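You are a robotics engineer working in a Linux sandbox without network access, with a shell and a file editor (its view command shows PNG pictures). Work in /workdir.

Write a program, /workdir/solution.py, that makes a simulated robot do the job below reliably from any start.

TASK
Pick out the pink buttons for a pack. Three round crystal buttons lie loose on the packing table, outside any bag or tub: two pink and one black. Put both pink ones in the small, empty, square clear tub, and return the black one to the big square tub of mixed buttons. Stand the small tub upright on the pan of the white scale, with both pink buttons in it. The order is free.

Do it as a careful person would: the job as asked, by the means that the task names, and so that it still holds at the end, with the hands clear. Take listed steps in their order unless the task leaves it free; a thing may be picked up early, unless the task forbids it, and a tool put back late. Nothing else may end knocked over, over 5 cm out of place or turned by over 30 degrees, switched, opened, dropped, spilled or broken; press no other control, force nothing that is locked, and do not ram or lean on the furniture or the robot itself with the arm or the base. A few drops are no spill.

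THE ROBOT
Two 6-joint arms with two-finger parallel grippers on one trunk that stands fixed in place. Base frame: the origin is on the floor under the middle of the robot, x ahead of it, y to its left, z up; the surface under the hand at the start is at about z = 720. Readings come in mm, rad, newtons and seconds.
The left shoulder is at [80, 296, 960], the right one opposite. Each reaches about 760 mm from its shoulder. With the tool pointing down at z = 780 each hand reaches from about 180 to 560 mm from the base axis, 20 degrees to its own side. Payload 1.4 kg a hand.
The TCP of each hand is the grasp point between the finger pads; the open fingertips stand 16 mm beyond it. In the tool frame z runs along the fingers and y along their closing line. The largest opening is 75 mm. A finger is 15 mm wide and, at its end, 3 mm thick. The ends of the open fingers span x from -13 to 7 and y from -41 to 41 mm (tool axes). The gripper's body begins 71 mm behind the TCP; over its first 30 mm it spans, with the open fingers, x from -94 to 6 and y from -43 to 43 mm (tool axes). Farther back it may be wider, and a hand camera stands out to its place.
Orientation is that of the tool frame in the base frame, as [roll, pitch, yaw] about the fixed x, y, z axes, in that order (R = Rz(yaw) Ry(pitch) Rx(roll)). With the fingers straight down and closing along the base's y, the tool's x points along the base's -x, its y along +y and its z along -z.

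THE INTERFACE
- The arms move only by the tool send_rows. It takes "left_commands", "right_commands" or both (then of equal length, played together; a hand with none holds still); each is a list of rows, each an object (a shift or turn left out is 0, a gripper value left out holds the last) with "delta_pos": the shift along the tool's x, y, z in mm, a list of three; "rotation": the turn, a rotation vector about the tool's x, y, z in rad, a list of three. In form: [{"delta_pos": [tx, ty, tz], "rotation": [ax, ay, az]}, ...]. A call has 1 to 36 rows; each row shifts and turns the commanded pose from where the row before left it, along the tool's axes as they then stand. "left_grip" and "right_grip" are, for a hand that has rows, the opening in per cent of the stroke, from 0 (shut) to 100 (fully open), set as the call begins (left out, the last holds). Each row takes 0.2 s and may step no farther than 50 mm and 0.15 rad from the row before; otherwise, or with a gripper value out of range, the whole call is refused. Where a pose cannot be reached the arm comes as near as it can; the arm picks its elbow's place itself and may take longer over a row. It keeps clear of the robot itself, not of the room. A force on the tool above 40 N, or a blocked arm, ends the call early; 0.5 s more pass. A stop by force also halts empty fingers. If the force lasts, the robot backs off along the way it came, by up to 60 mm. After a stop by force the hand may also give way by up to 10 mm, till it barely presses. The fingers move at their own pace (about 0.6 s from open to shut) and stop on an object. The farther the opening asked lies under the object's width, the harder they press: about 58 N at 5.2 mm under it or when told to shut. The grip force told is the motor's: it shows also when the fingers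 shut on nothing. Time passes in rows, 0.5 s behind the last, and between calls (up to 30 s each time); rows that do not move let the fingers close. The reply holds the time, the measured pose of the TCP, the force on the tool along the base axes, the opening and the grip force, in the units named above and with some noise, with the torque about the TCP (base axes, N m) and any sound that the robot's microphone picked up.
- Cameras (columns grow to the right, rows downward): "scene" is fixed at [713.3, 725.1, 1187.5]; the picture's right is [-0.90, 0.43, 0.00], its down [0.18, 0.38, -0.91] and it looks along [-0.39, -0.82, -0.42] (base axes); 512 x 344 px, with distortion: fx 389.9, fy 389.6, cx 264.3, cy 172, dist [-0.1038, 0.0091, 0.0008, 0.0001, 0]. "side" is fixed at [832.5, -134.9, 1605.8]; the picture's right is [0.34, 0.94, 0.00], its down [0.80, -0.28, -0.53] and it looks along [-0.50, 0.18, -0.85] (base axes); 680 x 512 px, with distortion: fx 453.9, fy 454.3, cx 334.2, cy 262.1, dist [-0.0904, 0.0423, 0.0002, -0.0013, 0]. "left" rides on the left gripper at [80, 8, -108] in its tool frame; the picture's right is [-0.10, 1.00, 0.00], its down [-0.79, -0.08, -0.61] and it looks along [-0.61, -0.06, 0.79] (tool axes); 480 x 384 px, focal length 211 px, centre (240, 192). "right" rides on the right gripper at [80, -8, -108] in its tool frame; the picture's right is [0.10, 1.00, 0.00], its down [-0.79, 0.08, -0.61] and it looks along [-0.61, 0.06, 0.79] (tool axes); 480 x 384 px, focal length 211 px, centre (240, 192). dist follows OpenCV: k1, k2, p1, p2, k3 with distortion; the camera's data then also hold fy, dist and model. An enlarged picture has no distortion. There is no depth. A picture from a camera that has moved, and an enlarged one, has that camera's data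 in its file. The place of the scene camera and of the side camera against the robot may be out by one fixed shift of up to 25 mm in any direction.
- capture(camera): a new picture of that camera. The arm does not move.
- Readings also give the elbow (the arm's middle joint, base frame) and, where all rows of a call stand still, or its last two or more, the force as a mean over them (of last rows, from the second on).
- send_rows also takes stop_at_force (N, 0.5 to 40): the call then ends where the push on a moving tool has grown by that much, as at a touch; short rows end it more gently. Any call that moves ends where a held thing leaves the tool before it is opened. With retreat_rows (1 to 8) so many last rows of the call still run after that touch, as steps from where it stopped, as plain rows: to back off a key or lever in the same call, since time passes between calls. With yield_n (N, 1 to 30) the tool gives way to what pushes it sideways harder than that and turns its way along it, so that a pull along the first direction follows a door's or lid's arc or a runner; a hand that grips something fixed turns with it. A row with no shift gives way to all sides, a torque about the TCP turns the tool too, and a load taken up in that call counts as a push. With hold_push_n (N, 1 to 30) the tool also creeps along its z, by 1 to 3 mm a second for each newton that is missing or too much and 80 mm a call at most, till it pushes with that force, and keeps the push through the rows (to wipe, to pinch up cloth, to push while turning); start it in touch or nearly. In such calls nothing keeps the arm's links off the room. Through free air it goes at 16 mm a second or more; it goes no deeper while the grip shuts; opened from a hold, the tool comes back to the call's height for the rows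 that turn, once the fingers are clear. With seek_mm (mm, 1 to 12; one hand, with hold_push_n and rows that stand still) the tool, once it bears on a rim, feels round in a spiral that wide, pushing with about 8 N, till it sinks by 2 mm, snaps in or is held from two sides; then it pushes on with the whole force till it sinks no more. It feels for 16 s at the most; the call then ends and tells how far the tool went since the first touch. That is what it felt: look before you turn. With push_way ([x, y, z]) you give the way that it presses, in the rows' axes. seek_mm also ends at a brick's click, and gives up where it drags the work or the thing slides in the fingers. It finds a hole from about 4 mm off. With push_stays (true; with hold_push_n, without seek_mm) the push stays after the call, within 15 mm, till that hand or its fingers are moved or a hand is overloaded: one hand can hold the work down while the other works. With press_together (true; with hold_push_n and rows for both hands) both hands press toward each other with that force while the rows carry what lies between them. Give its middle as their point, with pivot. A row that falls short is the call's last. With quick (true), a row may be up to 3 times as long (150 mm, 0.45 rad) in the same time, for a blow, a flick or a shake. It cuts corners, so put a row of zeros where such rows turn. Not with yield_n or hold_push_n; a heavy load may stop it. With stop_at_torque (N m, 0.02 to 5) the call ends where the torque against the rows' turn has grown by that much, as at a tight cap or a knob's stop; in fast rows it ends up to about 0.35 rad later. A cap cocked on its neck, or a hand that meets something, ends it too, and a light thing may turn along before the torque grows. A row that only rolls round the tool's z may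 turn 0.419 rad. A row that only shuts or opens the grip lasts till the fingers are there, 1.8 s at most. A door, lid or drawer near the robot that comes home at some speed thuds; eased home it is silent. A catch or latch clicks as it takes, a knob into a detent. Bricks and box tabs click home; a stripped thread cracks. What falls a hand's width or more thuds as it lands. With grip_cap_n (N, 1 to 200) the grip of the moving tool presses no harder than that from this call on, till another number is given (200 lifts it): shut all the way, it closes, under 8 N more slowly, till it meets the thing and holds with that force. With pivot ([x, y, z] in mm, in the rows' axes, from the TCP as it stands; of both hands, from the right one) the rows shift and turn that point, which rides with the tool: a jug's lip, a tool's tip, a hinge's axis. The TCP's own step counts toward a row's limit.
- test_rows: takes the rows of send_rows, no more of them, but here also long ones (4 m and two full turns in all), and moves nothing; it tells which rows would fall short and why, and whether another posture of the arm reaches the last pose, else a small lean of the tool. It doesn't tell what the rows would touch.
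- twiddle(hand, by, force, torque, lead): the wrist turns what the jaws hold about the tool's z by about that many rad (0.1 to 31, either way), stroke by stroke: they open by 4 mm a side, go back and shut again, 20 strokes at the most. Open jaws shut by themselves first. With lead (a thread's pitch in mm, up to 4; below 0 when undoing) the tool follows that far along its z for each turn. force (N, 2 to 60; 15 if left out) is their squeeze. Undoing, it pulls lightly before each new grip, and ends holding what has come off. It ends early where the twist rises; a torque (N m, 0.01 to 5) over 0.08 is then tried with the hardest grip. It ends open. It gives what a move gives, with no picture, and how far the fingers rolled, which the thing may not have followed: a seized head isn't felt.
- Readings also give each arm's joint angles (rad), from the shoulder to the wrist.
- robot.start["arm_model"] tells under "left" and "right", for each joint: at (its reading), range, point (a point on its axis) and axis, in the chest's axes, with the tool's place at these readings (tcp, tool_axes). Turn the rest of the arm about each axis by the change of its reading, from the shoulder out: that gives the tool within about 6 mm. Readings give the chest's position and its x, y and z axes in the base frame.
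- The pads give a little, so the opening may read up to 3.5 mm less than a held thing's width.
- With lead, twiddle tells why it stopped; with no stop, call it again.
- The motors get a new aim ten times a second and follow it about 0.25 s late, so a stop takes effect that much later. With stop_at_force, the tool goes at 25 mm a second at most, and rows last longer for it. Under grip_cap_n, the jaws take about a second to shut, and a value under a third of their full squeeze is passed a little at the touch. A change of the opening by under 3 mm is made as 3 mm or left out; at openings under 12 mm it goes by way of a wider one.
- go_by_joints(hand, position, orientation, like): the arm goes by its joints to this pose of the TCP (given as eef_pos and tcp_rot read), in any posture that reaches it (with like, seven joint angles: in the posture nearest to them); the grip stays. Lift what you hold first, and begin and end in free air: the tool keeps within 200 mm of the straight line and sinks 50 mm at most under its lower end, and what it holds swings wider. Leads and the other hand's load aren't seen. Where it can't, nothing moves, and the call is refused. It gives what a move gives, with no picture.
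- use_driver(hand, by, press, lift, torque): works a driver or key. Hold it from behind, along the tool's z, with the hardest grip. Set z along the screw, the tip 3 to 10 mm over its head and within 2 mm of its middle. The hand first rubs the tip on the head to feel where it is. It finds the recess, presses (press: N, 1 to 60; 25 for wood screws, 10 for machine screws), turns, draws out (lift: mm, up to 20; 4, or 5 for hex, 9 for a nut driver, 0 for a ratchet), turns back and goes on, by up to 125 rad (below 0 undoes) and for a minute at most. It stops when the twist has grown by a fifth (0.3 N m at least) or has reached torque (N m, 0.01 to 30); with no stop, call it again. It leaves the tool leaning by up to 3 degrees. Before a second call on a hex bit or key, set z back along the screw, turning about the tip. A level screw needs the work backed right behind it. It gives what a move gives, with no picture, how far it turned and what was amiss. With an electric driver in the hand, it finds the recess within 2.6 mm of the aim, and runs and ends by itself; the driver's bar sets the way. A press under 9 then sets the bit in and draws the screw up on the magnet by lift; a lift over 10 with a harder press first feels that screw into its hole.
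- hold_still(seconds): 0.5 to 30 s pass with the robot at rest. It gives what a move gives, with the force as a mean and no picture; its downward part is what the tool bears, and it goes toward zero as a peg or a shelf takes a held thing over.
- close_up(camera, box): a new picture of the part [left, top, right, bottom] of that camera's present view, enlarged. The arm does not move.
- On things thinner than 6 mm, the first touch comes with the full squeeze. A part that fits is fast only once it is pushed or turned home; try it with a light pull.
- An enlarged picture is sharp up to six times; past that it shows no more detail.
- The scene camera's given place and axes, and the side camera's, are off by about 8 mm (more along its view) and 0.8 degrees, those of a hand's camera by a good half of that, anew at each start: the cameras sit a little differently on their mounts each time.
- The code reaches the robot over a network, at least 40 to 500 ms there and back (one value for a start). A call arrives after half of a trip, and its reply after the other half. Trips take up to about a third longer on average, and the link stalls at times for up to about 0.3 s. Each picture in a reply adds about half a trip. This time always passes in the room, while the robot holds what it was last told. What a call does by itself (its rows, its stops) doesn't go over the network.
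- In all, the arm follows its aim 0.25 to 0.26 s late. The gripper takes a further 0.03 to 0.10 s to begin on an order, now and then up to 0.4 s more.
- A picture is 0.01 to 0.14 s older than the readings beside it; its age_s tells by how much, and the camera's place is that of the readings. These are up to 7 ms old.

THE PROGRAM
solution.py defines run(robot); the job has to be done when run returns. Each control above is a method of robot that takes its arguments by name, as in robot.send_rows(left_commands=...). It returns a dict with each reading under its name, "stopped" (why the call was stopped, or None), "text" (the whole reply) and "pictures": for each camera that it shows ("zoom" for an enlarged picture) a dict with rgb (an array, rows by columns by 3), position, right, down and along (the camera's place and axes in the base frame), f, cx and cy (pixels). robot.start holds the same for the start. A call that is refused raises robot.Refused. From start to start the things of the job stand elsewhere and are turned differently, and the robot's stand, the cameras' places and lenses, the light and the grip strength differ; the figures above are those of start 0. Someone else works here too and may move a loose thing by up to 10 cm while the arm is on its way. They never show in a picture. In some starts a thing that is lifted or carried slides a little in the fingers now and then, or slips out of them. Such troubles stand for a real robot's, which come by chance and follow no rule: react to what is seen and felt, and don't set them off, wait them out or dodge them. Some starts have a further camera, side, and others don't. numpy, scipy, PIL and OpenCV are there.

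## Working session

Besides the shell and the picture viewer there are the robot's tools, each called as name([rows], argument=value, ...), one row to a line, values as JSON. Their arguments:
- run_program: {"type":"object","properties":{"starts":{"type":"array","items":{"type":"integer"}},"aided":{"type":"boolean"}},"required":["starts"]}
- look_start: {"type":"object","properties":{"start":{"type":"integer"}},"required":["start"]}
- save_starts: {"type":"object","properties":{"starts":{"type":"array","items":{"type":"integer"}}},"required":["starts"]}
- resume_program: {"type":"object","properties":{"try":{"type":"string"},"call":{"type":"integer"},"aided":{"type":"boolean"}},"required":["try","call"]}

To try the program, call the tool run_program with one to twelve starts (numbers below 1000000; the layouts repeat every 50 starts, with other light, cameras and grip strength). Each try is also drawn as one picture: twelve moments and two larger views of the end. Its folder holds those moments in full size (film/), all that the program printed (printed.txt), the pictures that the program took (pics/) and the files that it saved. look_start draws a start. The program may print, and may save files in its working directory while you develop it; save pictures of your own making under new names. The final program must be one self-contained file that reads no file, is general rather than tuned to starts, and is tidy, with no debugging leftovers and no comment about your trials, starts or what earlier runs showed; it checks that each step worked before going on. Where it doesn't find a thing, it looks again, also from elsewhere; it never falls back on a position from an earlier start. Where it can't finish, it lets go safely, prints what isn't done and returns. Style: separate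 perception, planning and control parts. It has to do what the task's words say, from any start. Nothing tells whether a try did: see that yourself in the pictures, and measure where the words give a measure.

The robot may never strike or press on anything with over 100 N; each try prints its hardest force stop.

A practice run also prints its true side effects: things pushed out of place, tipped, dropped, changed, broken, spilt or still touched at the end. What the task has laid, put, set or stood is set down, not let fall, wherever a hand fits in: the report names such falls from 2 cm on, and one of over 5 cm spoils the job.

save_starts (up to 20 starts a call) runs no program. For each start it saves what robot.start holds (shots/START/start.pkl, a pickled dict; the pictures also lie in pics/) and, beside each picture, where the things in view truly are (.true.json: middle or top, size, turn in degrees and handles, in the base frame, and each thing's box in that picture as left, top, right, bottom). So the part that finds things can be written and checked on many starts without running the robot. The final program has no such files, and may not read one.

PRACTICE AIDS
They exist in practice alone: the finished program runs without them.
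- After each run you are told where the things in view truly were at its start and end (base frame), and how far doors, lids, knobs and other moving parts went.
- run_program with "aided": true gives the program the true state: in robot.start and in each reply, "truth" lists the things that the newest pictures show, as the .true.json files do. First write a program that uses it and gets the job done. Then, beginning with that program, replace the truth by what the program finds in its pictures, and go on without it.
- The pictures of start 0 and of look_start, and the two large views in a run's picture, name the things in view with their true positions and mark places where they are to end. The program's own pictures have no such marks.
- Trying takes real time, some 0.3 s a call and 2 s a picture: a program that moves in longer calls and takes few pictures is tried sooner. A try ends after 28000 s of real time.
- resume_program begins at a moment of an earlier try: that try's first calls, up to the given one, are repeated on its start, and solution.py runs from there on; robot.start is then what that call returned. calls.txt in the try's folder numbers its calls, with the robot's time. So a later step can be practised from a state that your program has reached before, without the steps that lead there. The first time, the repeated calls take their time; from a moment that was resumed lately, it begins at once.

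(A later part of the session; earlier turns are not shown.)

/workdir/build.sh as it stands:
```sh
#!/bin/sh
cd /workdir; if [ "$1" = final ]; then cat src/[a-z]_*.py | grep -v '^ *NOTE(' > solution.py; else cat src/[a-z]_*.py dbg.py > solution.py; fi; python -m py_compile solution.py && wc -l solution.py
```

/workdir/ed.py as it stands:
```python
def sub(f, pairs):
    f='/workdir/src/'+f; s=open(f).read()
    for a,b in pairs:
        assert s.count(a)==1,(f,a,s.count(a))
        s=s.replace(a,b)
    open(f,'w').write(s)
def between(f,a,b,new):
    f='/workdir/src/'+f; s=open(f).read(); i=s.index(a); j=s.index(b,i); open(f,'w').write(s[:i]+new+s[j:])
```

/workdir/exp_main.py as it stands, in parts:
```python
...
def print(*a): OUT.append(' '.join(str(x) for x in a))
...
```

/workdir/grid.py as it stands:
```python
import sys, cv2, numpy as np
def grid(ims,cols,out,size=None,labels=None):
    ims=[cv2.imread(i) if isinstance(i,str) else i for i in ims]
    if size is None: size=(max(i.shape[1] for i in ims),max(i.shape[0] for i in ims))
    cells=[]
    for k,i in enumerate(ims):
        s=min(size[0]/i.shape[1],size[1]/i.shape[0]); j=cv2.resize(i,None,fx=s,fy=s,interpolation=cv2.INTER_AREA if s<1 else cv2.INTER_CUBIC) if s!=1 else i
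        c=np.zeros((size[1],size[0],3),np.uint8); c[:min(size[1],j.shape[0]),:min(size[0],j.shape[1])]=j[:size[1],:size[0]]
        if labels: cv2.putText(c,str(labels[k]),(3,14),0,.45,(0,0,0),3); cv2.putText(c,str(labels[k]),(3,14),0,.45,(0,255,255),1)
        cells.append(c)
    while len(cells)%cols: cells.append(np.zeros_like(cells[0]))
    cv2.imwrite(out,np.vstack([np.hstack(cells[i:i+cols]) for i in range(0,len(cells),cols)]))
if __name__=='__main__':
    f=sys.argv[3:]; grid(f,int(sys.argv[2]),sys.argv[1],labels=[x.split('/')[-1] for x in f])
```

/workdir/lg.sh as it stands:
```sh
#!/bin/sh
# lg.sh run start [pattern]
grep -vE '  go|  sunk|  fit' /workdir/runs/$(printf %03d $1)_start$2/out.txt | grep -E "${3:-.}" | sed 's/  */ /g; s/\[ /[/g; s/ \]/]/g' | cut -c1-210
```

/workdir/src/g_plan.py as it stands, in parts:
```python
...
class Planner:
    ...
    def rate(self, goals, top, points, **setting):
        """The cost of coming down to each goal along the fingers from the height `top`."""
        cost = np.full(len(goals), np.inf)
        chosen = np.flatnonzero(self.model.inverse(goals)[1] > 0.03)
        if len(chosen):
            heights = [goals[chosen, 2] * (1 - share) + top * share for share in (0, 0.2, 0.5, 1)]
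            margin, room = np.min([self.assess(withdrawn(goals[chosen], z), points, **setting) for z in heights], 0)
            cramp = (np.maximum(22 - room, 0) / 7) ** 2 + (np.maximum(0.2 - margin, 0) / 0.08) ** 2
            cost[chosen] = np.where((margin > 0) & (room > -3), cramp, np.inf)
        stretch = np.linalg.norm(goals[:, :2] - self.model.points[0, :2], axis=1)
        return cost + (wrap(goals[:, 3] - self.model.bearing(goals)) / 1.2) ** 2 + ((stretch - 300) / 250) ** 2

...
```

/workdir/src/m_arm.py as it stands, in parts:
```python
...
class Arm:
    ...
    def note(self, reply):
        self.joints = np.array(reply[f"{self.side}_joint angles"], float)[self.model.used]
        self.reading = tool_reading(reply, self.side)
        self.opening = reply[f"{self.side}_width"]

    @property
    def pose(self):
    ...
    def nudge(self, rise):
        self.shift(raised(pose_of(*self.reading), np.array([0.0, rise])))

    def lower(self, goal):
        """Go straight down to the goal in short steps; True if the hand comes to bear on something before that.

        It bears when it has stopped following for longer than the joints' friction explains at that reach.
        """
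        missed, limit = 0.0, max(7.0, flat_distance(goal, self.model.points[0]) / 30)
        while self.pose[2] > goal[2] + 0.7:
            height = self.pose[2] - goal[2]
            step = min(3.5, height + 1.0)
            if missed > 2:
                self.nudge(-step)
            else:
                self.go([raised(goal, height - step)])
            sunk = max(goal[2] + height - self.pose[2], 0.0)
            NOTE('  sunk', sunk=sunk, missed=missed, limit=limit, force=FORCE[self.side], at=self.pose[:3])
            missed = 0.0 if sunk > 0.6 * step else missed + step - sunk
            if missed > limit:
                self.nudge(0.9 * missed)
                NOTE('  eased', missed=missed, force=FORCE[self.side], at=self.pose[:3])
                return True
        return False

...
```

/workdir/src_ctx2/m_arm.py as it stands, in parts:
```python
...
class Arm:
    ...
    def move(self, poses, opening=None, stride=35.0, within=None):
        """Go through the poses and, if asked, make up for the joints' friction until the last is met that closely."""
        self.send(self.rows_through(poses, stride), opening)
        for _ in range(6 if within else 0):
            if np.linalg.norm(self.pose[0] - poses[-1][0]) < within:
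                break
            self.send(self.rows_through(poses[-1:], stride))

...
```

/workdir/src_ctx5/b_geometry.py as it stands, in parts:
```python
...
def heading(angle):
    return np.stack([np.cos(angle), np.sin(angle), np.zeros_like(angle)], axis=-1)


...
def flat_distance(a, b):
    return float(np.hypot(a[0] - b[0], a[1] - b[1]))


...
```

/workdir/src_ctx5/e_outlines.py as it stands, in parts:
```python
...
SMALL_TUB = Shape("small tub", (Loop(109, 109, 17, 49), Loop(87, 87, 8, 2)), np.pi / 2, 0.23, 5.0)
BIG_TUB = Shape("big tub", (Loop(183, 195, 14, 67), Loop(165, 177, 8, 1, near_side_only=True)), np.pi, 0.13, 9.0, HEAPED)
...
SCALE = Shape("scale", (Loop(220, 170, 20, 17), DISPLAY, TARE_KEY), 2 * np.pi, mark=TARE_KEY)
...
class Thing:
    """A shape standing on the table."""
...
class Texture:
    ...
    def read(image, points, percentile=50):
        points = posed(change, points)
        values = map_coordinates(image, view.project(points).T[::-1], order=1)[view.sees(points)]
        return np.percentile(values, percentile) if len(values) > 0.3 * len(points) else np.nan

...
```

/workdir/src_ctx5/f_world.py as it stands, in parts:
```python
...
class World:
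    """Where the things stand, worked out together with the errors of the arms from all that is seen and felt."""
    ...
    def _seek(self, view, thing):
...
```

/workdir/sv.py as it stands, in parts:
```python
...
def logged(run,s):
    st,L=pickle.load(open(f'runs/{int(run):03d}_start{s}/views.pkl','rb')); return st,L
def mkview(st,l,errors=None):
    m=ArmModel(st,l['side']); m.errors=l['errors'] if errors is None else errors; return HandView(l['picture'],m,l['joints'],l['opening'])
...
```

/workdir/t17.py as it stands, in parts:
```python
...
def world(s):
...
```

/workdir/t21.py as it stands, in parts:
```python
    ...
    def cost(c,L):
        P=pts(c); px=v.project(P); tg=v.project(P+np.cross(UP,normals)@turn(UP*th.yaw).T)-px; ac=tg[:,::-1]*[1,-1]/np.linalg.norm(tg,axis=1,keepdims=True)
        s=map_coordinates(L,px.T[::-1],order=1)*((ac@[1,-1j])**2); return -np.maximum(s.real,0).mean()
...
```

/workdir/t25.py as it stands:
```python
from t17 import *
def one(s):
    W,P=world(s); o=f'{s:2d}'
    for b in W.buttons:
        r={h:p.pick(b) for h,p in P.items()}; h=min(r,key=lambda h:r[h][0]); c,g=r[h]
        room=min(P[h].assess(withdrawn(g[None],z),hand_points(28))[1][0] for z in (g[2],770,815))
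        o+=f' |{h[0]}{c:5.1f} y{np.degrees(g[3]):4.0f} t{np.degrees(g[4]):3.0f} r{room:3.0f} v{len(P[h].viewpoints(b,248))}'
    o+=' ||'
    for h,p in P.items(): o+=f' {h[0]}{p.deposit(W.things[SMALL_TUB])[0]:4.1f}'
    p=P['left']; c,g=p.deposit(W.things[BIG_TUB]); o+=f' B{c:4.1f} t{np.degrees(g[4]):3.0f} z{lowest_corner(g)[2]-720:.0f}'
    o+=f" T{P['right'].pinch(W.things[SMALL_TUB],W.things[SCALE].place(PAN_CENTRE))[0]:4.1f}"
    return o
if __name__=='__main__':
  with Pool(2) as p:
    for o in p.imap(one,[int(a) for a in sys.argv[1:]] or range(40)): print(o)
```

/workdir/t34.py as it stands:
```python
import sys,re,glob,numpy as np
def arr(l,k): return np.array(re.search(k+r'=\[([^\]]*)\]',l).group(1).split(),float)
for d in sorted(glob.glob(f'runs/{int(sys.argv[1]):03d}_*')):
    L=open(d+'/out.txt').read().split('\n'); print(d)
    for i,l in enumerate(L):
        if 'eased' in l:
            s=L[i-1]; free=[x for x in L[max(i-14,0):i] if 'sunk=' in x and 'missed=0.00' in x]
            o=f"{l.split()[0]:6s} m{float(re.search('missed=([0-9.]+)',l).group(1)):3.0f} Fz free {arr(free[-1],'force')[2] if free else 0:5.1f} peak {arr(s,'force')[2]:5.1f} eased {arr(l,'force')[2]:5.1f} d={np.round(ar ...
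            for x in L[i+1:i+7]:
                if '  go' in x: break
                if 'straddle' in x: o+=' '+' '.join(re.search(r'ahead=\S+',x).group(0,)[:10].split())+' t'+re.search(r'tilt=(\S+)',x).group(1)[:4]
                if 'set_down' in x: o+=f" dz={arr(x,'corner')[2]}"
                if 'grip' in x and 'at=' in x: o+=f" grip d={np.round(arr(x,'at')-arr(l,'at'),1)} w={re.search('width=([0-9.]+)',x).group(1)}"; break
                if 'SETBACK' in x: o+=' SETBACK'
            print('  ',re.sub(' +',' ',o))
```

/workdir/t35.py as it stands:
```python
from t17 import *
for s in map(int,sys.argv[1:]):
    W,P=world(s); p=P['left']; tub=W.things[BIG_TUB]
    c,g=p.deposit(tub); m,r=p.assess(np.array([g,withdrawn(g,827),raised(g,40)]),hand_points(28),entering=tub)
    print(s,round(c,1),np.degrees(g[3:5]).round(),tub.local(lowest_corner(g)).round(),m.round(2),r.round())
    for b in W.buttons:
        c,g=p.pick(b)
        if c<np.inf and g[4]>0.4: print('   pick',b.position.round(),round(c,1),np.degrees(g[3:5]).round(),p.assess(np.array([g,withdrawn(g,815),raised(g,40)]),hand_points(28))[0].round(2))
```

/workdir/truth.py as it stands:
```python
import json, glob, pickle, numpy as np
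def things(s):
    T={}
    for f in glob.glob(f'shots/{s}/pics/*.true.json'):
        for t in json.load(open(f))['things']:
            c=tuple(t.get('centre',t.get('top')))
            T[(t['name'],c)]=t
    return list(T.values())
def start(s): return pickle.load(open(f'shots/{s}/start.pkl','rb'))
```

run_program(starts=[172,222,187,135,109])

```text
start 172: the program ran to its end; ended at 1312 s after 868 calls; force stops 0; side effects: none; picture: runs/027_start172/film.png
truly, at the start (base frame, mm): crystal button middle [673.0, 273.0, 723.0], turned -85.0 degrees; small tub middle [499.0, -18.0, 745.0], turned -99.0 degrees; crystal button middle [322.0, -126.0, 723.0], turned -179.0 degrees; button scale pan top [628.0, -280.0, 738.0], turned -90.0 degrees; crystal button middle [590.0, 232.0, 723.0], turned -138.0 degrees; square tub middle [713.0, -13.0, 754.0], turned -102.0 degrees; button scale tare button middle [524.0, -335.0, 739.0], slid to -0.0 (shut 0.0, open 2.0); hanging shirt middle [516.0, 755.0, 1187.0], its own corners [[219.0, 767.0, 918.0], [814.0, 741.0, 876.0], [713.0, 755.0, 1479.0], [314.0, 755.0, 1482.0]], 12% lying open; lilac crystal button middle [622.0, 484.0, 728.0], turned -72.0 degrees; crystal button middle [622.0, 510.0, 728.0], turned -18.0 degrees; button scale middle [610.0, -280.0, 729.0], turned -90.0 degrees; crystal button middle [624.0, 449.0, 727.0], turned -37.0 degrees; crystal button middle [623.0, 434.0, 727.0], turned -24.0 degrees; lilac crystal button middle [629.0, 498.0, 728.0], turned -48.0 degrees; lilac crystal button middle [624.0, 399.0, 728.0], turned 55.0 degrees
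truly, at the end (base frame, mm): crystal button middle [609.0, -266.0, 745.0], turned -128.0 degrees; small tub middle [629.0, -285.0, 763.0], turned -132.0 degrees; crystal button middle [628.0, -289.0, 745.0], turned -156.0 degrees; button scale pan top [628.0, -280.0, 738.0], turned -90.0 degrees; crystal button middle [666.0, 61.0, 723.0], turned -55.0 degrees; square tub middle [745.0, -28.0, 754.0], turned -111.0 degrees; button scale tare button middle [524.0, -335.0, 739.0], slid to -0.0 (shut 0.0, open 2.0)
truly, parts that move: button scale tare button slides from 0 (shut) to 2 (open) mm: -0 at the start, -0 to -0 on the way, -0 at the end
Setback: the black button has not arrived in the big tub.
Setback: neither hand can move the black button to its place.
Setback: neither hand can move the black button to its place.
Setback: neither hand can move the black button to its place.
Setback: neither hand can move the black button to its place.
Setback: neither hand can move the black button to its place.
Setback: neither hand can move the black button to its place.
Setback: neither hand can move the black button to its place.
Setback: neither hand can move the black button to its place.
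Setback: neither hand can move the black button to its place.
Setback: neither hand can move the black button to its place.
Setback: neither hand can move the black button to its place.
Setback: neither hand can move the black button to its place.
Setback: neither hand can move the black button to its place.
Setback: neither hand can move the black button to its place.
Setback: neither hand can move the black button to its place.
Not done: the black button is not in the big tub.

start 222: the program ran to its end; ended at 1364 s after 920 calls; force stops 0; side effects: none; picture: runs/027_start222/film.png
truly, at the start (base frame, mm): crystal button middle [673.0, 273.0, 723.0], turned -85.0 degrees; small tub middle [499.0, -18.0, 745.0], turned -99.0 degrees; crystal button middle [322.0, -126.0, 723.0], turned -179.0 degrees; button scale pan top [628.0, -280.0, 738.0], turned -90.0 degrees; crystal button middle [590.0, 232.0, 723.0], turned -138.0 degrees; square tub middle [713.0, -13.0, 754.0], turned -102.0 degrees; hanging shirt middle [516.0, 755.0, 1187.0], its own corners [[219.0, 767.0, 918.0], [814.0, 741.0, 876.0], [713.0, 755.0, 1479.0], [314.0, 755.0, 1482.0]], 12% lying open
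truly, at the end (base frame, mm): crystal button middle [647.0, -249.0, 745.0], turned -48.0 degrees; small tub middle [630.0, -284.0, 763.0], turned -155.0 degrees; crystal button middle [656.0, -267.0, 745.0], turned 77.0 degrees; button scale pan top [628.0, -280.0, 738.0], turned -90.0 degrees; crystal button middle [657.0, 97.0, 723.0], turned 108.0 degrees; square tub middle [747.0, -40.0, 754.0], turned -112.0 degrees; button scale tare button middle [524.0, -335.0, 739.0], slid to -0.0 (shut 0.0, open 2.0)
truly, parts that move: button scale tare button slides from 0 (shut) to 2 (open) mm: -0 at the start, -0 to -0 on the way, -0 at the end
Setback: the black button has not arrived in the big tub.
Setback: neither hand can move the black button to its place.
Setback: neither hand can move the black button to its place.
Setback: neither hand can move the black button to its place.
Setback: neither hand can move the black button to its place.
Setback: neither hand can move the black button to its place.
Setback: neither hand can move the black button to its place.
Setback: neither hand can move the black button to its place.
Setback: neither hand can move the black button to its place.
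Setback: neither hand can move the black button to its place.
Setback: neither hand can move the black button to its place.
Setback: neither hand can move the black button to its place.
Setback: neither hand can move the black button to its place.
Setback: neither hand can move the black button to its place.
Setback: neither hand can move the black button to its place.
Setback: neither hand can move the black button to its place.
Not done: the black button is not in the big tub.

start 187: the program ran to its end; ended at 370 s after 292 calls; force stops 0; side effects: none; picture: runs/027_start187/film.png
truly, at the start (base frame, mm): crystal button middle [488.0, 171.0, 723.0], turned -8.0 degrees; small tub middle [355.0, 50.0, 745.0], turned 24.0 degrees; crystal button middle [298.0, -147.0, 723.0], turned -162.0 degrees; button scale pan top [628.0, -280.0, 738.0], turned -90.0 degrees; crystal button middle [650.0, 138.0, 723.0], turned -142.0 degrees; square tub middle [650.0, -58.0, 754.0], turned 166.0 degrees; button scale tare button middle [524.0, -335.0, 739.0], slid to -0.0 (shut 0.0, open 2.0); button scale middle [610.0, -280.0, 729.0], turned -90.0 degrees; hanging shirt middle [516.0, 755.0, 1187.0], its own corners [[219.0, 767.0, 918.0], [814.0, 741.0, 876.0], [713.0, 755.0, 1479.0], [314.0, 755.0, 1482.0]], 12% lying open; lilac crystal button middle [624.0, 399.0, 728.0], turned 55.0 degrees; lilac crystal button middle [625.0, 384.0, 728.0], turned 84.0 degrees
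truly, at the end (base frame, mm): crystal button middle [630.0, -279.0, 745.0], turned -144.0 degrees; small tub middle [629.0, -277.0, 763.0], turned -66.0 degrees; crystal button middle [655.0, -266.0, 745.0], turned 131.0 degrees; button scale pan top [628.0, -280.0, 738.0], turned -90.0 degrees; crystal button middle [627.0, -11.0, 742.0], turned -72.0 degrees; square tub middle [650.0, -58.0, 754.0], turned 166.0 degrees; button scale tare button middle [524.0, -335.0, 739.0], slid to -0.0 (shut 0.0, open 2.0)
truly, parts that move: button scale tare button slides from 0 (shut) to 2 (open) mm: -0 at the start, -0 to -0 on the way, -0 at the end
Setback: the fingers missed the black button.
Done.

start 135: the program ran to its end; ended at 374 s after 291 calls; force stops 0; side effects: none; picture: runs/027_start135/film.png
truly, at the start (base frame, mm): crystal button middle [607.0, 247.0, 723.0], turned -4.0 degrees; small tub middle [377.0, 116.0, 745.0], turned -162.0 degrees; crystal button middle [489.0, -4.0, 723.0], turned 114.0 degrees; button scale pan top [578.0, -180.0, 738.0], turned -90.0 degrees; crystal button middle [525.0, 329.0, 723.0], turned -124.0 degrees; square tub middle [661.0, 30.0, 754.0], turned 76.0 degrees; button scale tare button middle [474.0, -235.0, 739.0], slid to -0.0 (shut 0.0, open 2.0); button scale middle [560.0, -180.0, 729.0], turned -90.0 degrees; lilac crystal button middle [574.0, 499.0, 728.0], turned 55.0 degrees; lilac crystal button middle [575.0, 484.0, 728.0], turned 84.0 degrees; lilac crystal button middle [584.0, 474.0, 729.0], turned 42.0 degrees; lilac crystal button middle [588.0, 500.0, 730.0], turned 84.0 degrees; lilac crystal button middle [589.0, 487.0, 729.0], turned -66.0 degrees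; lilac crystal button middle [598.0, 476.0, 732.0], turned -13.0 degrees; lilac crystal button middle [601.0, 495.0, 732.0], turned -43.0 degrees; narrow zip bag of seven lilac buttons middle [604.0, 488.0, 735.0], its own corners [[557.0, 511.0, 730.0], [560.0, 459.0, 729.0], [653.0, 464.0, 738.0], [649.0, 517.0, 739.0]], 100% lying open
truly, at the end (base frame, mm): crystal button middle [581.0, -153.0, 745.0], turned -102.0 degrees; small tub middle [577.0, -177.0, 763.0], turned 171.0 degrees; crystal button middle [581.0, -178.0, 745.0], turned -169.0 degrees; button scale pan top [578.0, -180.0, 738.0], turned -90.0 degrees; crystal button middle [619.0, 46.0, 743.0], turned -156.0 degrees; square tub middle [661.0, 30.0, 754.0], turned 76.0 degrees; button scale tare button middle [474.0, -235.0, 739.0], slid to -0.0 (shut 0.0, open 2.0); lilac crystal button middle [575.0, 484.0, 728.0], turned 84.0 degrees; lilac crystal button middle [574.0, 499.0, 728.0], turned 55.0 degrees; lilac crystal button middle [584.0, 474.0, 729.0], turned 42.0 degrees; lilac crystal button middle [589.0, 487.0, 729.0], turned -66.0 degrees; lilac crystal button middle [588.0, 500.0, 730.0], turned 84.0 degrees; lilac crystal button middle [598.0, 476.0, 732.0], turned -13.0 degrees; narrow zip bag of seven lilac buttons middle [604.0, 488.0, 735.0], its own corners [[557.0, 511.0, 730.0], [560.0, 459.0, 729.0], [653.0, 464.0, 738.0], [649.0, 517.0, 739.0]], 100% lying open; lilac crystal button middle [601.0, 495.0, 732.0], turned -43.0 degrees; lilac crystal button middle [607.0, 481.0, 727.0], turned -59.0 degrees
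truly, parts that move: button scale tare button slides from 0 (shut) to 2 (open) mm: -0 at the start, -0 to -0 on the way, -0 at the end
Done.

start 109: the program ran to its end; ended at 328 s after 248 calls; force stops 0; side effects: none; picture: runs/027_start109/film.png
truly, at the start (base frame, mm): crystal button middle [352.0, 204.0, 723.0], turned 174.0 degrees; small tub middle [208.0, 172.0, 745.0], turned -91.0 degrees; crystal button middle [366.0, -8.0, 723.0], turned -172.0 degrees; button scale pan top [478.0, -180.0, 738.0], turned -90.0 degrees; crystal button middle [409.0, 212.0, 723.0], turned -121.0 degrees; square tub middle [528.0, 58.0, 754.0], turned -75.0 degrees; button scale tare button middle [374.0, -235.0, 739.0], slid to -0.0 (shut 0.0, open 2.0); button scale middle [460.0, -180.0, 729.0], turned -90.0 degrees; lilac crystal button middle [564.0, 261.0, 723.0], turned 26.0 degrees; small zip bag middle [584.0, 287.0, 724.0], its own corners [[532.0, 296.0, 725.0], [556.0, 242.0, 725.0], [637.0, 277.0, 722.0], [612.0, 332.0, 721.0]], 100% lying open; lilac crystal button middle [475.0, 484.0, 728.0], turned 84.0 degrees; lilac crystal button middle [489.0, 487.0, 729.0], turned -66.0 degrees; lilac crystal button middle [474.0, 499.0, 728.0], turned 55.0 degrees; narrow zip bag of seven lilac buttons middle [504.0, 488.0, 735.0], its own corners [[457.0, 511.0, 730.0], [460.0, 459.0, 729.0], [553.0, 464.0, 738.0], [549.0, 517.0, 739.0]], 100% lying open; lilac crystal button middle [488.0, 500.0, 730.0], turned 84.0 degrees; lilac crystal button middle [501.0, 495.0, 732.0], turned -43.0 degrees
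truly, at the end (base frame, mm): crystal button middle [503.0, -186.0, 745.0], turned 17.0 degrees; small tub middle [477.0, -176.0, 763.0], turned -179.0 degrees; crystal button middle [465.0, -188.0, 745.0], turned 112.0 degrees; button scale pan top [478.0, -180.0, 738.0], turned -90.0 degrees; crystal button middle [488.0, 83.0, 735.0], turned -177.0 degrees; square tub middle [528.0, 58.0, 754.0], turned -75.0 degrees; button scale tare button middle [374.0, -235.0, 739.0], slid to -0.0 (shut 0.0, open 2.0); lilac crystal button middle [475.0, 484.0, 728.0], turned 84.0 degrees; lilac crystal button middle [474.0, 499.0, 728.0], turned 55.0 degrees; lilac crystal button middle [489.0, 487.0, 729.0], turned -66.0 degrees; crystal button middle [473.0, 534.0, 727.0], turned -24.0 degrees; lilac crystal button middle [488.0, 500.0, 730.0], turned 84.0 degrees; narrow zip bag of seven lilac buttons middle [504.0, 488.0, 735.0], its own corners [[457.0, 511.0, 730.0], [460.0, 459.0, 729.0], [553.0, 464.0, 738.0], [549.0, 517.0, 739.0]], 100% lying open; crystal button middle [474.0, 549.0, 727.0], turned -37.0 degrees; lilac crystal button middle [501.0, 495.0, 732.0], turned -43.0 degrees; lilac crystal button middle [501.0, 530.0, 733.0], turned -53.0 degrees
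truly, parts that move: button scale tare button slides from 0 (shut) to 2 (open) mm: -0 at the start, -0 to -0 on the way, -0 at the end
Done.
```

```bash
cd /workdir; python - <<'E'
from ed import *
sub('g_plan.py',[("""            cost[chosen] = np.where((margin > 0) & (room > -3), cramp, np.inf)
""","""            least = 5.0 if "entering" in setting else -3.0  # a wall could pass between two of the points
            cost[chosen] = np.where((margin > 0) & (room > least), cramp, np.inf)
""")])
E
./build.sh; python t35.py 22 37 35 | grep -v pick;  python t25.py | sed 's/.*||//' | paste - - - ; grep -m1 -B9 -A12 'SETBACK' runs/027_start187/out.txt | sed 's/  */ /g' | cut -c1-190
```

```text
1573 solution.py
22 14.7 [-26.  48.] [-33. -32.  33.] [0.1 0.8 0. ] [14. 24. 40.]
37 7.0 [-31.  44.] [ 16. -33.  21.] [0.2 0.8 0.1] [14. 24. 38.]
35 3.5 [-24.  40.] [ 0. 17.  9.] [0.3 0.9 0.3] [20. 26. 33.]
 l 1.1 r 0.9 B 0.8 t  6 z9 T 3.8	 l 2.4 r 2.4 B 0.5 t  6 z9 T 4.3	 l 0.6 r 1.6 B 2.2 t 24 z9 T 3.4
 l 1.0 r 0.8 B 2.8 t 24 z9 T 3.1	 l 1.0 r 1.2 B 1.6 t 15 z9 T 3.3	 l 0.8 r 2.2 B 2.4 t 24 z9 T 5.0
 l 1.0 r 1.1 B 2.1 t 24 z9 T 3.2	 l 0.7 r 0.9 B 2.2 t 24 z9 T 3.2	 l 0.9 r 1.5 B 2.3 t 24 z9 T 4.1
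 l 2.9 r 5.4 B 0.8 t  6 z9 T 4.2	 l 2.3 r 2.4 B 1.6 t 15 z9 T 3.9	 l 0.9 r 0.7 B 2.0 t 15 z9 T 3.4
 l 0.6 r 1.2 B 4.1 t 32 z9 T 3.8	 l 0.9 r 1.1 B 4.6 t 32 z9 T 3.9	 l 1.0 r 0.8 B 2.6 t 24 z9 T 2.9
 l 1.5 r 1.3 B 0.6 t  6 z9 T 4.4	 l 0.9 r 1.6 B 3.2 t 32 z9 T 3.6	 l 0.6 r 1.1 B 1.3 t 15 z9 T 4.3
 l 1.0 r 0.9 B 2.1 t 24 z9 T 3.3	 l 0.9 r 0.6 B 3.1 t 24 z9 T 4.2	 l 0.7 r 1.1 B 0.7 t  6 z9 T 3.3
 l 2.6 r 2.1 B 0.6 t  6 z9 T 4.3	 l 1.5 r 1.7 B14.7 t 48 z33 T 5.0	 l 0.6 r 2.4 B 0.9 t  6 z9 T 4.7
 l 0.9 r 0.7 B 2.6 t 24 z9 T 3.7	 l 0.8 r 1.0 B 1.5 t 15 z9 T 3.3	 l 0.5 r 1.4 B 2.5 t 24 z9 T 3.9
 l 0.9 r 1.6 B 2.0 t 24 z9 T 5.0	 l 1.4 r 0.7 B 0.8 t  6 z9 T 3.0	 l 1.0 r 1.3 B 1.3 t 15 z9 T 3.5
 l 0.6 r 0.9 B 1.3 t 15 z9 T 3.1	 l 0.9 r 1.9 B 2.5 t 24 z9 T 4.3	 l 1.1 r 1.0 B 1.4 t 15 z9 T 2.9
 l 2.4 r 2.9 B 0.9 t  6 z9 T 3.6	 l 0.8 r 1.2 B 1.5 t 15 z9 T 3.5	 l 1.0 r 1.4 B 3.5 t 40 z9 T 4.3
 l 0.5 r 0.9 B 4.3 t 32 z9 T 3.8	 l 0.7 r 1.0 B 7.0 t 44 z21 T 4.5	 l 0.9 r 1.1 B 0.5 t  6 z9 T 4.2
 l 1.4 r 1.2 B 0.5 t  6 z9 T 3.9		
[187] sunk sunk=0.10 missed=9.71 limit=20.33 force=[-11.1 3.4 6.5] at=[649. 135.7 734.7]
[188] sunk sunk=0.20 missed=13.11 limit=20.33 force=[-11.9 3.6 7.5] at=[649. 135.7 734.5]
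[189] sunk sunk=0.00 missed=16.40 limit=20.33 force=[-1.7 0.3 8.4] at=[648.9 136. 734.7]
[190] sunk sunk=0.82 missed=19.90 limit=20.33 force=[-14.7 3.8 10.8] at=[648.4 135.5 733.8]
[191] eased missed=22.58 force=[-4.6 1.1 4.9] at=[648.4 135.6 735.1]
[191] lower touched=True off=[ 0.6 -0.4 15.8 0.3 -0.1 -0.2]
[192] fit a=None
[192] straddle view=29 corner=[ 0.6 -0.9 -2.2] floor=717.80 ahead=0.67 aside=0.19 window=[-1.6 3.9] size=0.92 score=0.71 angles=[ 0.3 -0.1 -0.2] tilt=32.87
[193] grip side=l asked=[0.] width=0.00 force=[-4. 0.6 2.3] at=[652.5 133.5 735.2]
[193] SETBACK why=the fingers missed the black button
[194] grip side=l asked=[24.] width=23.90 force=[ 3.5 -0.6 1.8] at=[654.3 136.6 735.4]
[194] go side=l n=1 to=[647.7 138.4 775.4 -15.2 34.4 -0. ] d=40.58 miss_before=[ 6.5 0.6 3.6 0.4 1.4 -0. ]
[195] go side=l n=1 to=[647.7 138.4 775.4 -15.2 34.4 -0. ] d=15.78 miss_before=[ -7.4 1.8 -13.8 -0.1 -1.6 -0. ]
[196] go side=l n=1 to=[611.7 148.2 830. -15.2 34.4 -0. ] d=64.87 miss_before=[-2.5 0.5 -0.2 0.1 -0.8 -0.1]
[197] grip side=r asked=[75.] width=75.00 force=[-0.2 0.9 0.7] at=[ 248.9 -430.6 978.2]
[198] grip side=l asked=[28.] width=28.10 force=[ 0. 0. -0.4] at=[616. 147.7 830.7]
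[198] go side=l n=1 to=[597.2 147.7 842.1 -15.6 30. 0. ] d=22.02 miss_before=[ 4.3 -0.5 0.7 0.1 0.7 -0.1]
[201] sight view=30 thing=black button ok=True at=[624. 138.2 720. ] moved=[-26.6 2.5 0. ] turned=0.00
[201] go side=l n=1 to=[593.2 170.1 815. -46. 28. 0. ] d=33.27 miss_before=[-4.6 -1.7 -4.1 -0.3 -0.8 0.4]
[202] go side=l n=1 to=[593.2 170.1 815. -46. 28. 0. ] d=12.83 miss_before=[ 3.4 -1.7 12.3 -0. 1.1 0.6]
[204] sight view=31 thing=black button ok=True at=[624.8 139.6 720. ] moved=[0.9 1.4 0. ] turned=0.00
[204] go side=l n=1 to=[622.7 141.8 765.4 -46. 28. 0. ] d=65.14 miss_before=[ 0.9 1. 1.1 -0. 0.2 0.1]
```

```bash
cd /workdir; python - <<'E'
import glob,re,numpy as np
for d in sorted(glob.glob('runs/02[0-7]_*')):
    try: L=open(d+'/out.txt').read().split('\n')
    except: continue
    o=[]
    for i,l in enumerate(L):
        if ' sight ' in l:
            m=np.array(re.search(r'moved=\[([^\]]*)\]',l).group(1).split(),float)
            if np.linalg.norm(m)>18 or 'ok=False' in l: o.append(f"{l.split()[0]}{re.search('thing=(.*) ok=(.)',l).group(1)[:5]} {re.search('ok=(.)',l).group(1)} {np.linalg.norm(m):.0f}")
        if 'SETBACK' in l and len(o)<8: o.append(l.split()[0]+'S')
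    if o: print(d[5:],' '.join(o[:10]))
E
```

```text
020_start53 [207]big t T 31
020_start54 [164]S [226]S [241]S [245]pink  T 42 [280]S [287]pink  T 52 [287]S [290]S
023_start54 [101]pink  T 28 [104]pink  T 26 [130]small F 0 [135]small F 0
023_start86 [195]S
024_start122 [264]big t T 28
024_start68 [182]S [196]black T 32
024_start81 [108]S
025_start81 [93]S
026_start104 [121]S
026_start172 [208]S [211]S [211]S [211]S [211]S [211]S [211]S [211]S
027_start172 [202]big t T 44 [202]S [202]S [247]S [291]S [335]S [379]S [423]S
027_start187 [193]S [201]black T 27
027_start222 [256]big t T 62 [256]S [256]S [301]S [345]S [389]S [433]S [477]S
```

```bash
cd /workdir; sed -n 1,30p t17.py | cut -c1-160; python - <<'E'
import glob,re,numpy as np,sys
sys.argv=['x']
from t17 import world,SMALL_TUB,BIG_TUB,SCALE
n=0
for d in sorted(glob.glob('runs/0*_*')):
    try: L=open(d+'/out.txt').read().split('\n')
    except: continue
    s=int(d.split('start')[1]); 
    try: W,P=world(s%50)
    except Exception as e: continue
    T={'small tub':[W.things[SMALL_TUB].position],'big tub':[W.things[BIG_TUB].position],'scale':[W.things[SCALE].position]}
    T['pink button']=T['black button']=[b.position for b in W.buttons]
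    seen=set();o=[]
    for l in L:
        if 'pinched' in l or 'SETBACK' in l: break
        if ' sight ' in l and 'ok=True' in l:
            k=re.search('thing=(.*) ok',l).group(1)
            if k not in T: continue
            at=np.array(re.search(r'at=\[([^\]]*)\]',l).group(1).split(),float)
            e=min(np.linalg.norm((at-p)[:2]) for p in T[k]); seen.add(k)
            if e>20: o.append(f'{l.split()[0]}{k} {e:.0f}')
    n+=bool(seen)
    if o: print(d,o[:6])
print(n)
E
```

```text
from dev import *
from truth import things,start
from multiprocessing import Pool
import time
def world(s):
    st=start(s); T=things(s); M={h:ArmModel(st,h) for h in SIDES}; W=World(M)
    for sh in(SMALL_TUB,BIG_TUB): W.things[sh]=true_thing(T,sh)
    pan=[t for t in T if t['name']=='button scale pan'][0]; yaw=np.radians(pan['yaw']+90)
    W.things[SCALE]=Thing(SCALE,at_height(pan['top'],720)-18*heading(yaw),yaw)
    ob=[t for t in T if t['name']=='oblong tub']
    if ob: W.things[OBLONG_TUB]=Thing(OBLONG_TUB,at_height(ob[0]['centre'],720),np.radians(ob[0]['yaw']))
    W.buttons=[Thing(PINK,at_height(b,720)) for b in sorted(loose(T),key=lambda b:b[1])]
    return W,{h:Planner(M[h],W) for h in SIDES}
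def f(c,g,m): return f'{c:4.1f} {np.degrees(wrap(g[3]-m.bearing(g))):4.0f}{np.degrees(g[4]):4.0f}' if c<np.inf else '  --        '
def one(s):
    W,P=world(s); o=f'{s:2d}'; t=time.time()
    for b in W.buttons:
        r={h:p.pick(b) for h,p in P.items()}; h=min(r,key=lambda h:r[h][0]); o+=f' |{h[0]}'+f(*r[h],P[h].model)
    o+=' ||'
    for h,p in P.items(): o+=' '+h[0]+f(*p.deposit(W.things[SMALL_TUB]),p.model)
    p=P['left']; o+=' B'+f(*p.deposit(W.things[BIG_TUB]),p.model)
    p=P['right']; tub=W.things[SMALL_TUB]; G=p.pinches(tub); c=p.rate(G,height_over(tub),hand_points(WALL_OPENING),tub)
    pan=W.things[SCALE].place([18,0,18]); best=min(((c[i]+p.stand(G[i],tub,[pan])[0]+abs(G[i,4])/.4,i) for i in np.flatnonzero(c<np.inf)),default=(np.inf,0))
    o+=' T'+f(best[0],G[best[1]],p.model)+f' {time.time()-t:.0f}s'
    return o
if __name__=='__main__':
  with Pool(2) as p:
    for o in p.imap(one,[int(a) for a in sys.argv[1:]] or range(40)): print(o)
runs/012_start0 ['[230]small tub 411']
runs/012_start2 ['[221]small tub 391']
runs/012_start33 ['[238]small tub 423']
runs/020_start52 ['[135]small tub 20', '[157]black button 21', '[159]black button 20']
runs/020_start53 ['[207]big tub 33']
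runs/024_start122 ['[264]big tub 23']
runs/027_start172 ['[202]big tub 40']
runs/027_start222 ['[256]big tub 64']
64
```

```bash
cd /workdir; cat > t36.py <<'E'
from sv import *
import glob,re
from multiprocessing import Pool
def one(d):
    run,s=int(d[5:8]),d.split('start')[1]
    t=open(d+'/out.txt').read(); m=re.search(r'carried .*view=(\d+)',t)
    if not m: return None
    st,L=logged(run,s); l=L[int(m.group(1))]; v=mkview(st,l); W=World({l['side']:v.model})
    p,y=l['things']['scale']; o=f'{d[5:]:14s}'; rng=np.random.default_rng(1)
    for dist in (0,30,60,100):
        th=Thing(SCALE,p+dist*heading(rng.uniform(0,6.3)),y); r=W._seek(v,th)
        o+=f' | {r.score:.2f} e{flat_distance(r.thing.position,p):3.0f}' if r else ' |    --    '
    return o
if __name__=='__main__':
    with Pool(2) as P:
        for o in P.imap(one,sorted(glob.glob('runs/02[3467]_*'))):
            if o: print(o)
E
python t36.py; python sv.py 27 109 $(grep -oP 'carried.*view=\K\d+' runs/027_start109/out.txt) $(grep -oP 'stood.*view=\K\d+' runs/027_start109/out.txt)
```

```text
023_start54    |    --     |    --     |    --     |    --    
023_start65    |    --     |    --     |    --     |    --    
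023_start72    | 0.65 e  3 |    --     |    --     |    --    
023_start75    |    --     |    --     |    --     |    --    
023_start77    |    --     |    --     |    --     |    --    
023_start83    |    --     |    --     |    --     |    --    
023_start86    | 0.60 e  4 |    --     |    --     |    --    
024_start122   | 0.66 e  2 |    --     |    --     |    --    
024_start58    |    --     |    --     |    --     |    --    
024_start63    |    --     |    --     |    --     |    --    
024_start68    |    --     |    --     |    --     |    --    
024_start81    |    --     |    --     |    --     |    --    
024_start82    |    --     |    --     |    --     |    --    
024_start85    |    --     |    --     |    --     |    --    
024_start87    | 0.59 e  4 |    --     |    --     |    --    
026_start104   |    --     |    --     |    --     |    --    
026_start131   |    --     |    --     |    --     |    --    
026_start136   | 0.66 e  4 | 0.64 e  4 | 0.70 e  3 | 0.62 e  4
026_start137   | 0.60 e  3 |    --     |    --     |    --    
027_start109   |    --     |    --     |    --     |    --    
027_start135   |    --     |    --     |    --     |    --    
027_start172   |    --     |    --     |    --     |    --    
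027_start187   | 0.64 e  2 |    --     |    --     |    --    
027_start222   | 0.60 e  3 | 0.66 e  3 | 0.63 e  3 | 0.67 e  3
```

View /workdir/v/a.png

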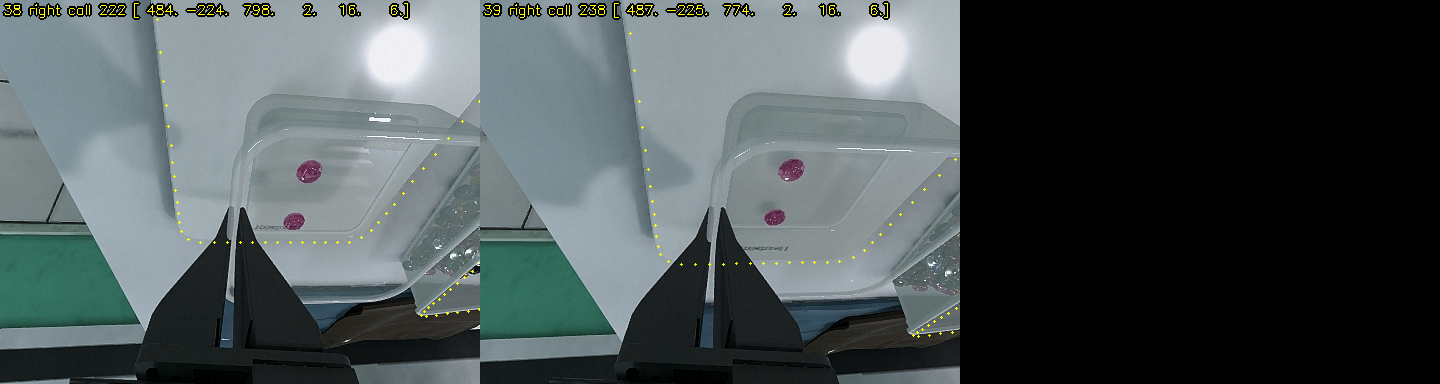

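```bash
cd /workdir; ./lg.sh 26 104 'straddle' | cut -c1-150; ./lg.sh 25 81 'straddle'| cut -c1-150;  python t34.py 27 | grep -E 'ahead|runs' | grep -vE ' t[78]\.'; python sv.py 26 104 23 26 27
```

```text
[69] straddle view=18 corner=[-3.8 -5. 5.] floor=724.99 ahead=4.03 aside=-0.74 window=[-0.3 12.] size=0.96 score=0.94 angles=[0.1 -0.2 0.1] tilt=7.76
[119] straddle view=23 corner=[0.1 -0.3 6.4] floor=726.42 ahead=-2.23 aside=-0.21 window=[-4.7 3.8] size=0.94 score=0.90 angles=[0.3 -0.9 0.3] tilt=-2
[149] straddle view=26 corner=[1.2 -1.3 1.6] floor=721.57 ahead=-1.81 aside=1.95 window=[-3.5 5.2] size=0.96 score=0.88 angles=[0.6 -2.7 0.8] tilt=-35
[166] straddle view=27 corner=[-1.5 -4.3 1.4] floor=721.40 ahead=1.26 aside=-1.23 window=[-3.5 5.2] size=0.96 score=0.87 angles=[0.1 -2.7 0.8] tilt=-3
[218] straddle view=32 corner=[-4.1 -1.2 0.3] floor=720.26 ahead=3.82 aside=-0.78 window=[-0.4 12.] size=0.94 score=0.92 angles=[-0.3 0.4 -0.1] tilt=8
[74] straddle view=18 corner=[-1.4 0.2 2.6] floor=722.57 ahead=-3.90 aside=-0.61 window=[0. 4.7] size=0.98 score=0.81 angles=[0. 0.2 0.1] tilt=28.20
[91] straddle view=19 corner=[-6.9 4. 2.4] floor=722.40 ahead=3.06 aside=1.28 window=[0. 4.7] size=0.98 score=0.78 angles=[0.1 0.1 -0.8] tilt=28.06
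[118] straddle view=22 corner=[3. 4. 4.1] floor=724.08 ahead=-8.26 aside=3.19 window=[-10.9 2.2] size=0.94 score=0.86 angles=[0.4 -0.8 -0.3] tilt=-12.
[164] straddle view=27 corner=[-5.9 -4.8 5.7] floor=725.66 ahead=3.92 aside=-0.44 window=[0. 12.] size=0.94 score=0.92 angles=[-0.1 -0.4 0.3] tilt=7.5
[219] straddle view=32 corner=[-6.7 -0.8 -0.3] floor=719.71 ahead=7.05 aside=-1.50 window=[0. 12.] size=0.92 score=0.92 angles=[0. -0.3 0.1] tilt=7.68
runs/027_start109
runs/027_start135
   [71] m 18 Fz free 2.7 peak 7.7 eased 2.8 d=[-0.1 -0.1 1.5] ahead=1.62 t12.9
   [87] m 19 Fz free 3.0 peak 8.2 eased 1.5 d=[ 0.2 -0.1 1.5] ahead=2.95 t13.2 grip d=[-1.8 1.1 -0.5] w=13.00
   [136] m 19 Fz free 1.5 peak 6.4 eased 1.9 d=[-0.1 0.1 1.5] ahead=-0.9 t18.3
   [154] m 19 Fz free 1.6 peak 8.2 eased 2.7 d=[0.3 0. 1.4] ahead=0.04 t18.8
   [171] m 19 Fz free 2.5 peak 6.9 eased 1.3 d=[ 0.2 -0.4 1.5] ahead=3.03 t18.1 grip d=[ 0. 0.5 -0.3] w=12.70
runs/027_start172
   [124] m 23 Fz free 2.9 peak 10.1 eased 1.5 d=[-0.5 -0.3 1.1] ahead=2.01 t33.0 grip d=[ 1.9 -0.5 -0.1] w=13.20
   [180] m 19 Fz free 3.0 peak 8.2 eased 2.6 d=[0.2 0.4 0.8] ahead=1.56 t18.3 grip d=[ 0.5 0. -0.2] w=13.20
runs/027_start187
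   [170] m 23 Fz free 3.0 peak 11.4 eased 3.9 d=[-0.1 0.2 1. ] ahead=2.97 t32.6
   [191] m 23 Fz free 2.4 peak 10.8 eased 4.9 d=[0. 0.1 1.3] ahead=0.67 t32.8 grip d=[ 4.1 -2.1 0.1] w=0.00
   [220] m 20 Fz free 3.3 peak 8.3 eased 1.4 d=[-0.1 -0.6 1.3] ahead=0.28 t27.8 grip d=[ 1.8 -0.6 -0.4] w=13.10
runs/027_start222
   [122] m 23 Fz free 3.6 peak 8.7 eased 2.8 d=[-0.1 0.2 1.5] ahead=-0.6 t32.8
   [140] m 23 Fz free 3.1 peak 9.9 eased 0.7 d=[-0.4 0.2 1.5] ahead=-1.0 t33.2
   [158] m 23 Fz free 3.3 peak 11.2 eased 5.3 d=[-0.1 0. 0.9] ahead=1.57 t32.7 grip d=[ 4.8 0.4 -0.1] w=13.00
   [211] m 20 Fz free 2.8 peak 8.3 eased 1.5 d=[0.1 0.4 0.9] ahead=0.53 t18.2
   [229] m 20 Fz free 3.3 peak 9.2 eased 3.9 d=[-0.1 -0.7 0.9] ahead=3.79 t17.4 grip d=[ 4.1 0.5 -0.2] w=13.20
```

View /workdir/v/a.png

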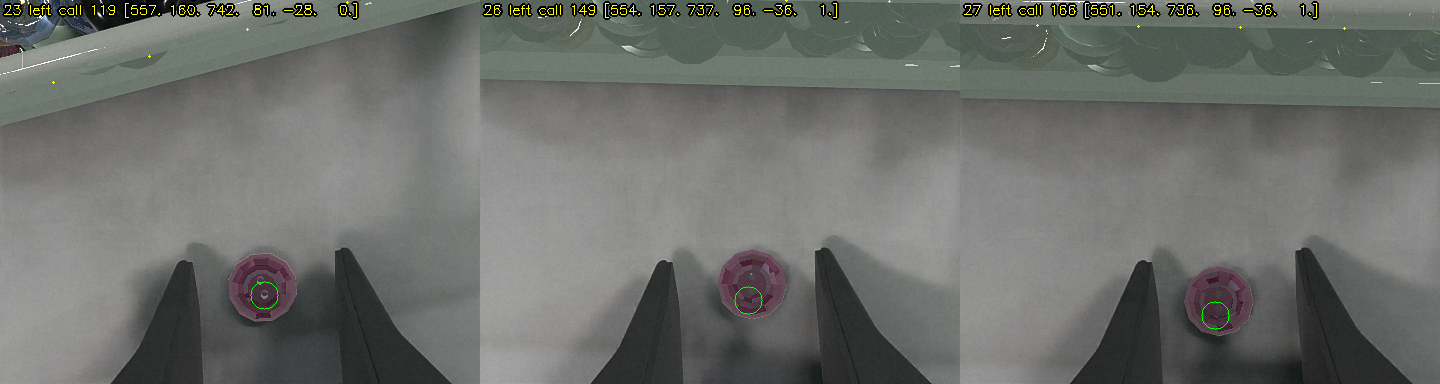

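```bash
cd /workdir; python - <<'E'
import sys,re,glob,numpy as np
def arr(l,k): return np.array(re.search(k+r'=\[([^\]]*)\]',l).group(1).split(),float)
rows=[]
for d in sorted(glob.glob('runs/02[67]_*')):
    L=open(d+'/out.txt').read().split('\n'); F=[]
    for i,l in enumerate(L):
        if 'sunk=' in l and float(re.search('sunk=([0-9.]+)',l).group(1))>2.1: F.append(arr(l,'force')[2])
        if 'eased' in l:
            g=[x for x in L[i+1:i+6] if 'grip' in x and 'asked=[0.]' in x]; t=[x for x in L[i+1:i+6] if 'straddle' in x]
            if g and t: rows.append((float(re.search(r'tilt=(\S+)',t[0]).group(1)),np.median(F),np.max(F),arr(l,'force')[2],np.linalg.norm((arr(g[0],'at')-arr(l,'at'))[:2]),F))
        if 'lower touched' in l: F=[]
for r in sorted(rows,key=lambda r:r[3]-r[1]):
    if abs(r[0])>10 or r[4]>1.8: print(f't{r[0]:4.0f} med {r[1]:4.1f} max {r[2]:4.1f} eased {r[3]:4.1f} excess {r[3]-r[1]:4.1f} slide {r[4]:3.1f}',np.array(r[5]))
E
```

```text
t  13 med  2.1 max  3.2 eased  1.5 excess -0.6 slide 2.1 [1.  3.2]
t  33 med  0.8 max  1.6 eased  0.2 excess -0.6 slide 0.8 [ 1.6 -0.1]
t -36 med  1.4 max  2.0 eased  1.2 excess -0.2 slide 0.4 [-0.3  2.   1.4]
t  34 med  1.3 max  2.0 eased  1.2 excess -0.1 slide 0.6 [1.7 0.5 0.9 2. ]
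t  19 med  1.1 max  2.1 eased  1.2 excess  0.1 slide 0.6 [ 0.2  1.1  1.7  1.  -0.2  2.1]
t -12 med  1.5 max  2.6 eased  2.3 excess  0.8 slide 2.7 [2.2 1.7 1.4 1.3 2.2 0.6 2.6 1.1]
t  28 med  0.5 max  2.2 eased  1.4 excess  0.9 slide 1.9 [-0.2  1.1 -0.1 -0.4  1.   2.2]
t -28 med  0.7 max  1.5 eased  1.8 excess  1.1 slide 1.5 [ 0.7  1.5  0.7 -0.2]
t  18 med  1.4 max  1.7 eased  2.6 excess  1.2 slide 0.5 [ 0.9 -1.   1.5  1.5  1.2  1.7]
t  33 med -0.3 max  1.8 eased  1.5 excess  1.8 slide 2.0 [-1.   1.5 -1.6  1.8 -1.5  0.4]
t   8 med  1.5 max  2.5 eased  3.6 excess  2.1 slide 1.9 [1.7 1.4 1.9 1.4 1.  2.5]
t  17 med  1.8 max  2.1 eased  3.9 excess  2.1 slide 4.1 [2.1 1.5]
t   8 med  1.6 max  2.3 eased  4.0 excess  2.4 slide 2.5 [1.6 0.8 2.3]
t   8 med  0.9 max  2.9 eased  3.3 excess  2.4 slide 2.3 [ 1.5 -0.1  0.3  0.3  2.9  2.9]
t  40 med -0.2 max  1.7 eased  2.3 excess  2.4 slide 0.4 [-1.5  1.7 -1.   0.7]
t  18 med -1.3 max  0.7 eased  1.3 excess  2.6 slide 0.5 [-1.6  0.7 -1.3]
t   8 med  1.6 max  3.2 eased  4.2 excess  2.6 slide 2.7 [-0.1  3.1  1.5  3.2  0.4  1.6  2.7]
t   8 med  2.4 max  5.0 eased  5.9 excess  3.5 slide 1.8 [ 2.6  2.8  2.4  2.2 -0.1  0.8  5. ]
t  33 med  1.4 max  2.0 eased  4.9 excess  3.5 slide 4.6 [0.  2.  1.  1.8]
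t  33 med  1.3 max  2.2 eased  5.3 excess  4.0 slide 4.8 [ 1.3 -0.7  2.2]
```

```bash
cd /workdir; python - <<'E'
from ed import *
sub('m_arm.py',[("""        self.opening = reply[f"{self.side}_width"]
""","""        self.opening = reply[f"{self.side}_width"]
        self.support = reply[f"{self.side}_force"][2]
"""),
("""                self.nudge(0.9 * missed)
""","""                self.ease(0.9 * missed)
"""),
("""    def lower(self, goal):""",'''    def ease(self, rise):
        """Take the weight off the hand where it stands; if it pressed, it would skid when the jaws move."""
        self.nudge(rise)
        for _ in range(3):
            if self.support > 3.0:
                self.nudge(3.0)

    def lower(self, goal):''')])
E
./build.sh
```

```text
1581 solution.py
```

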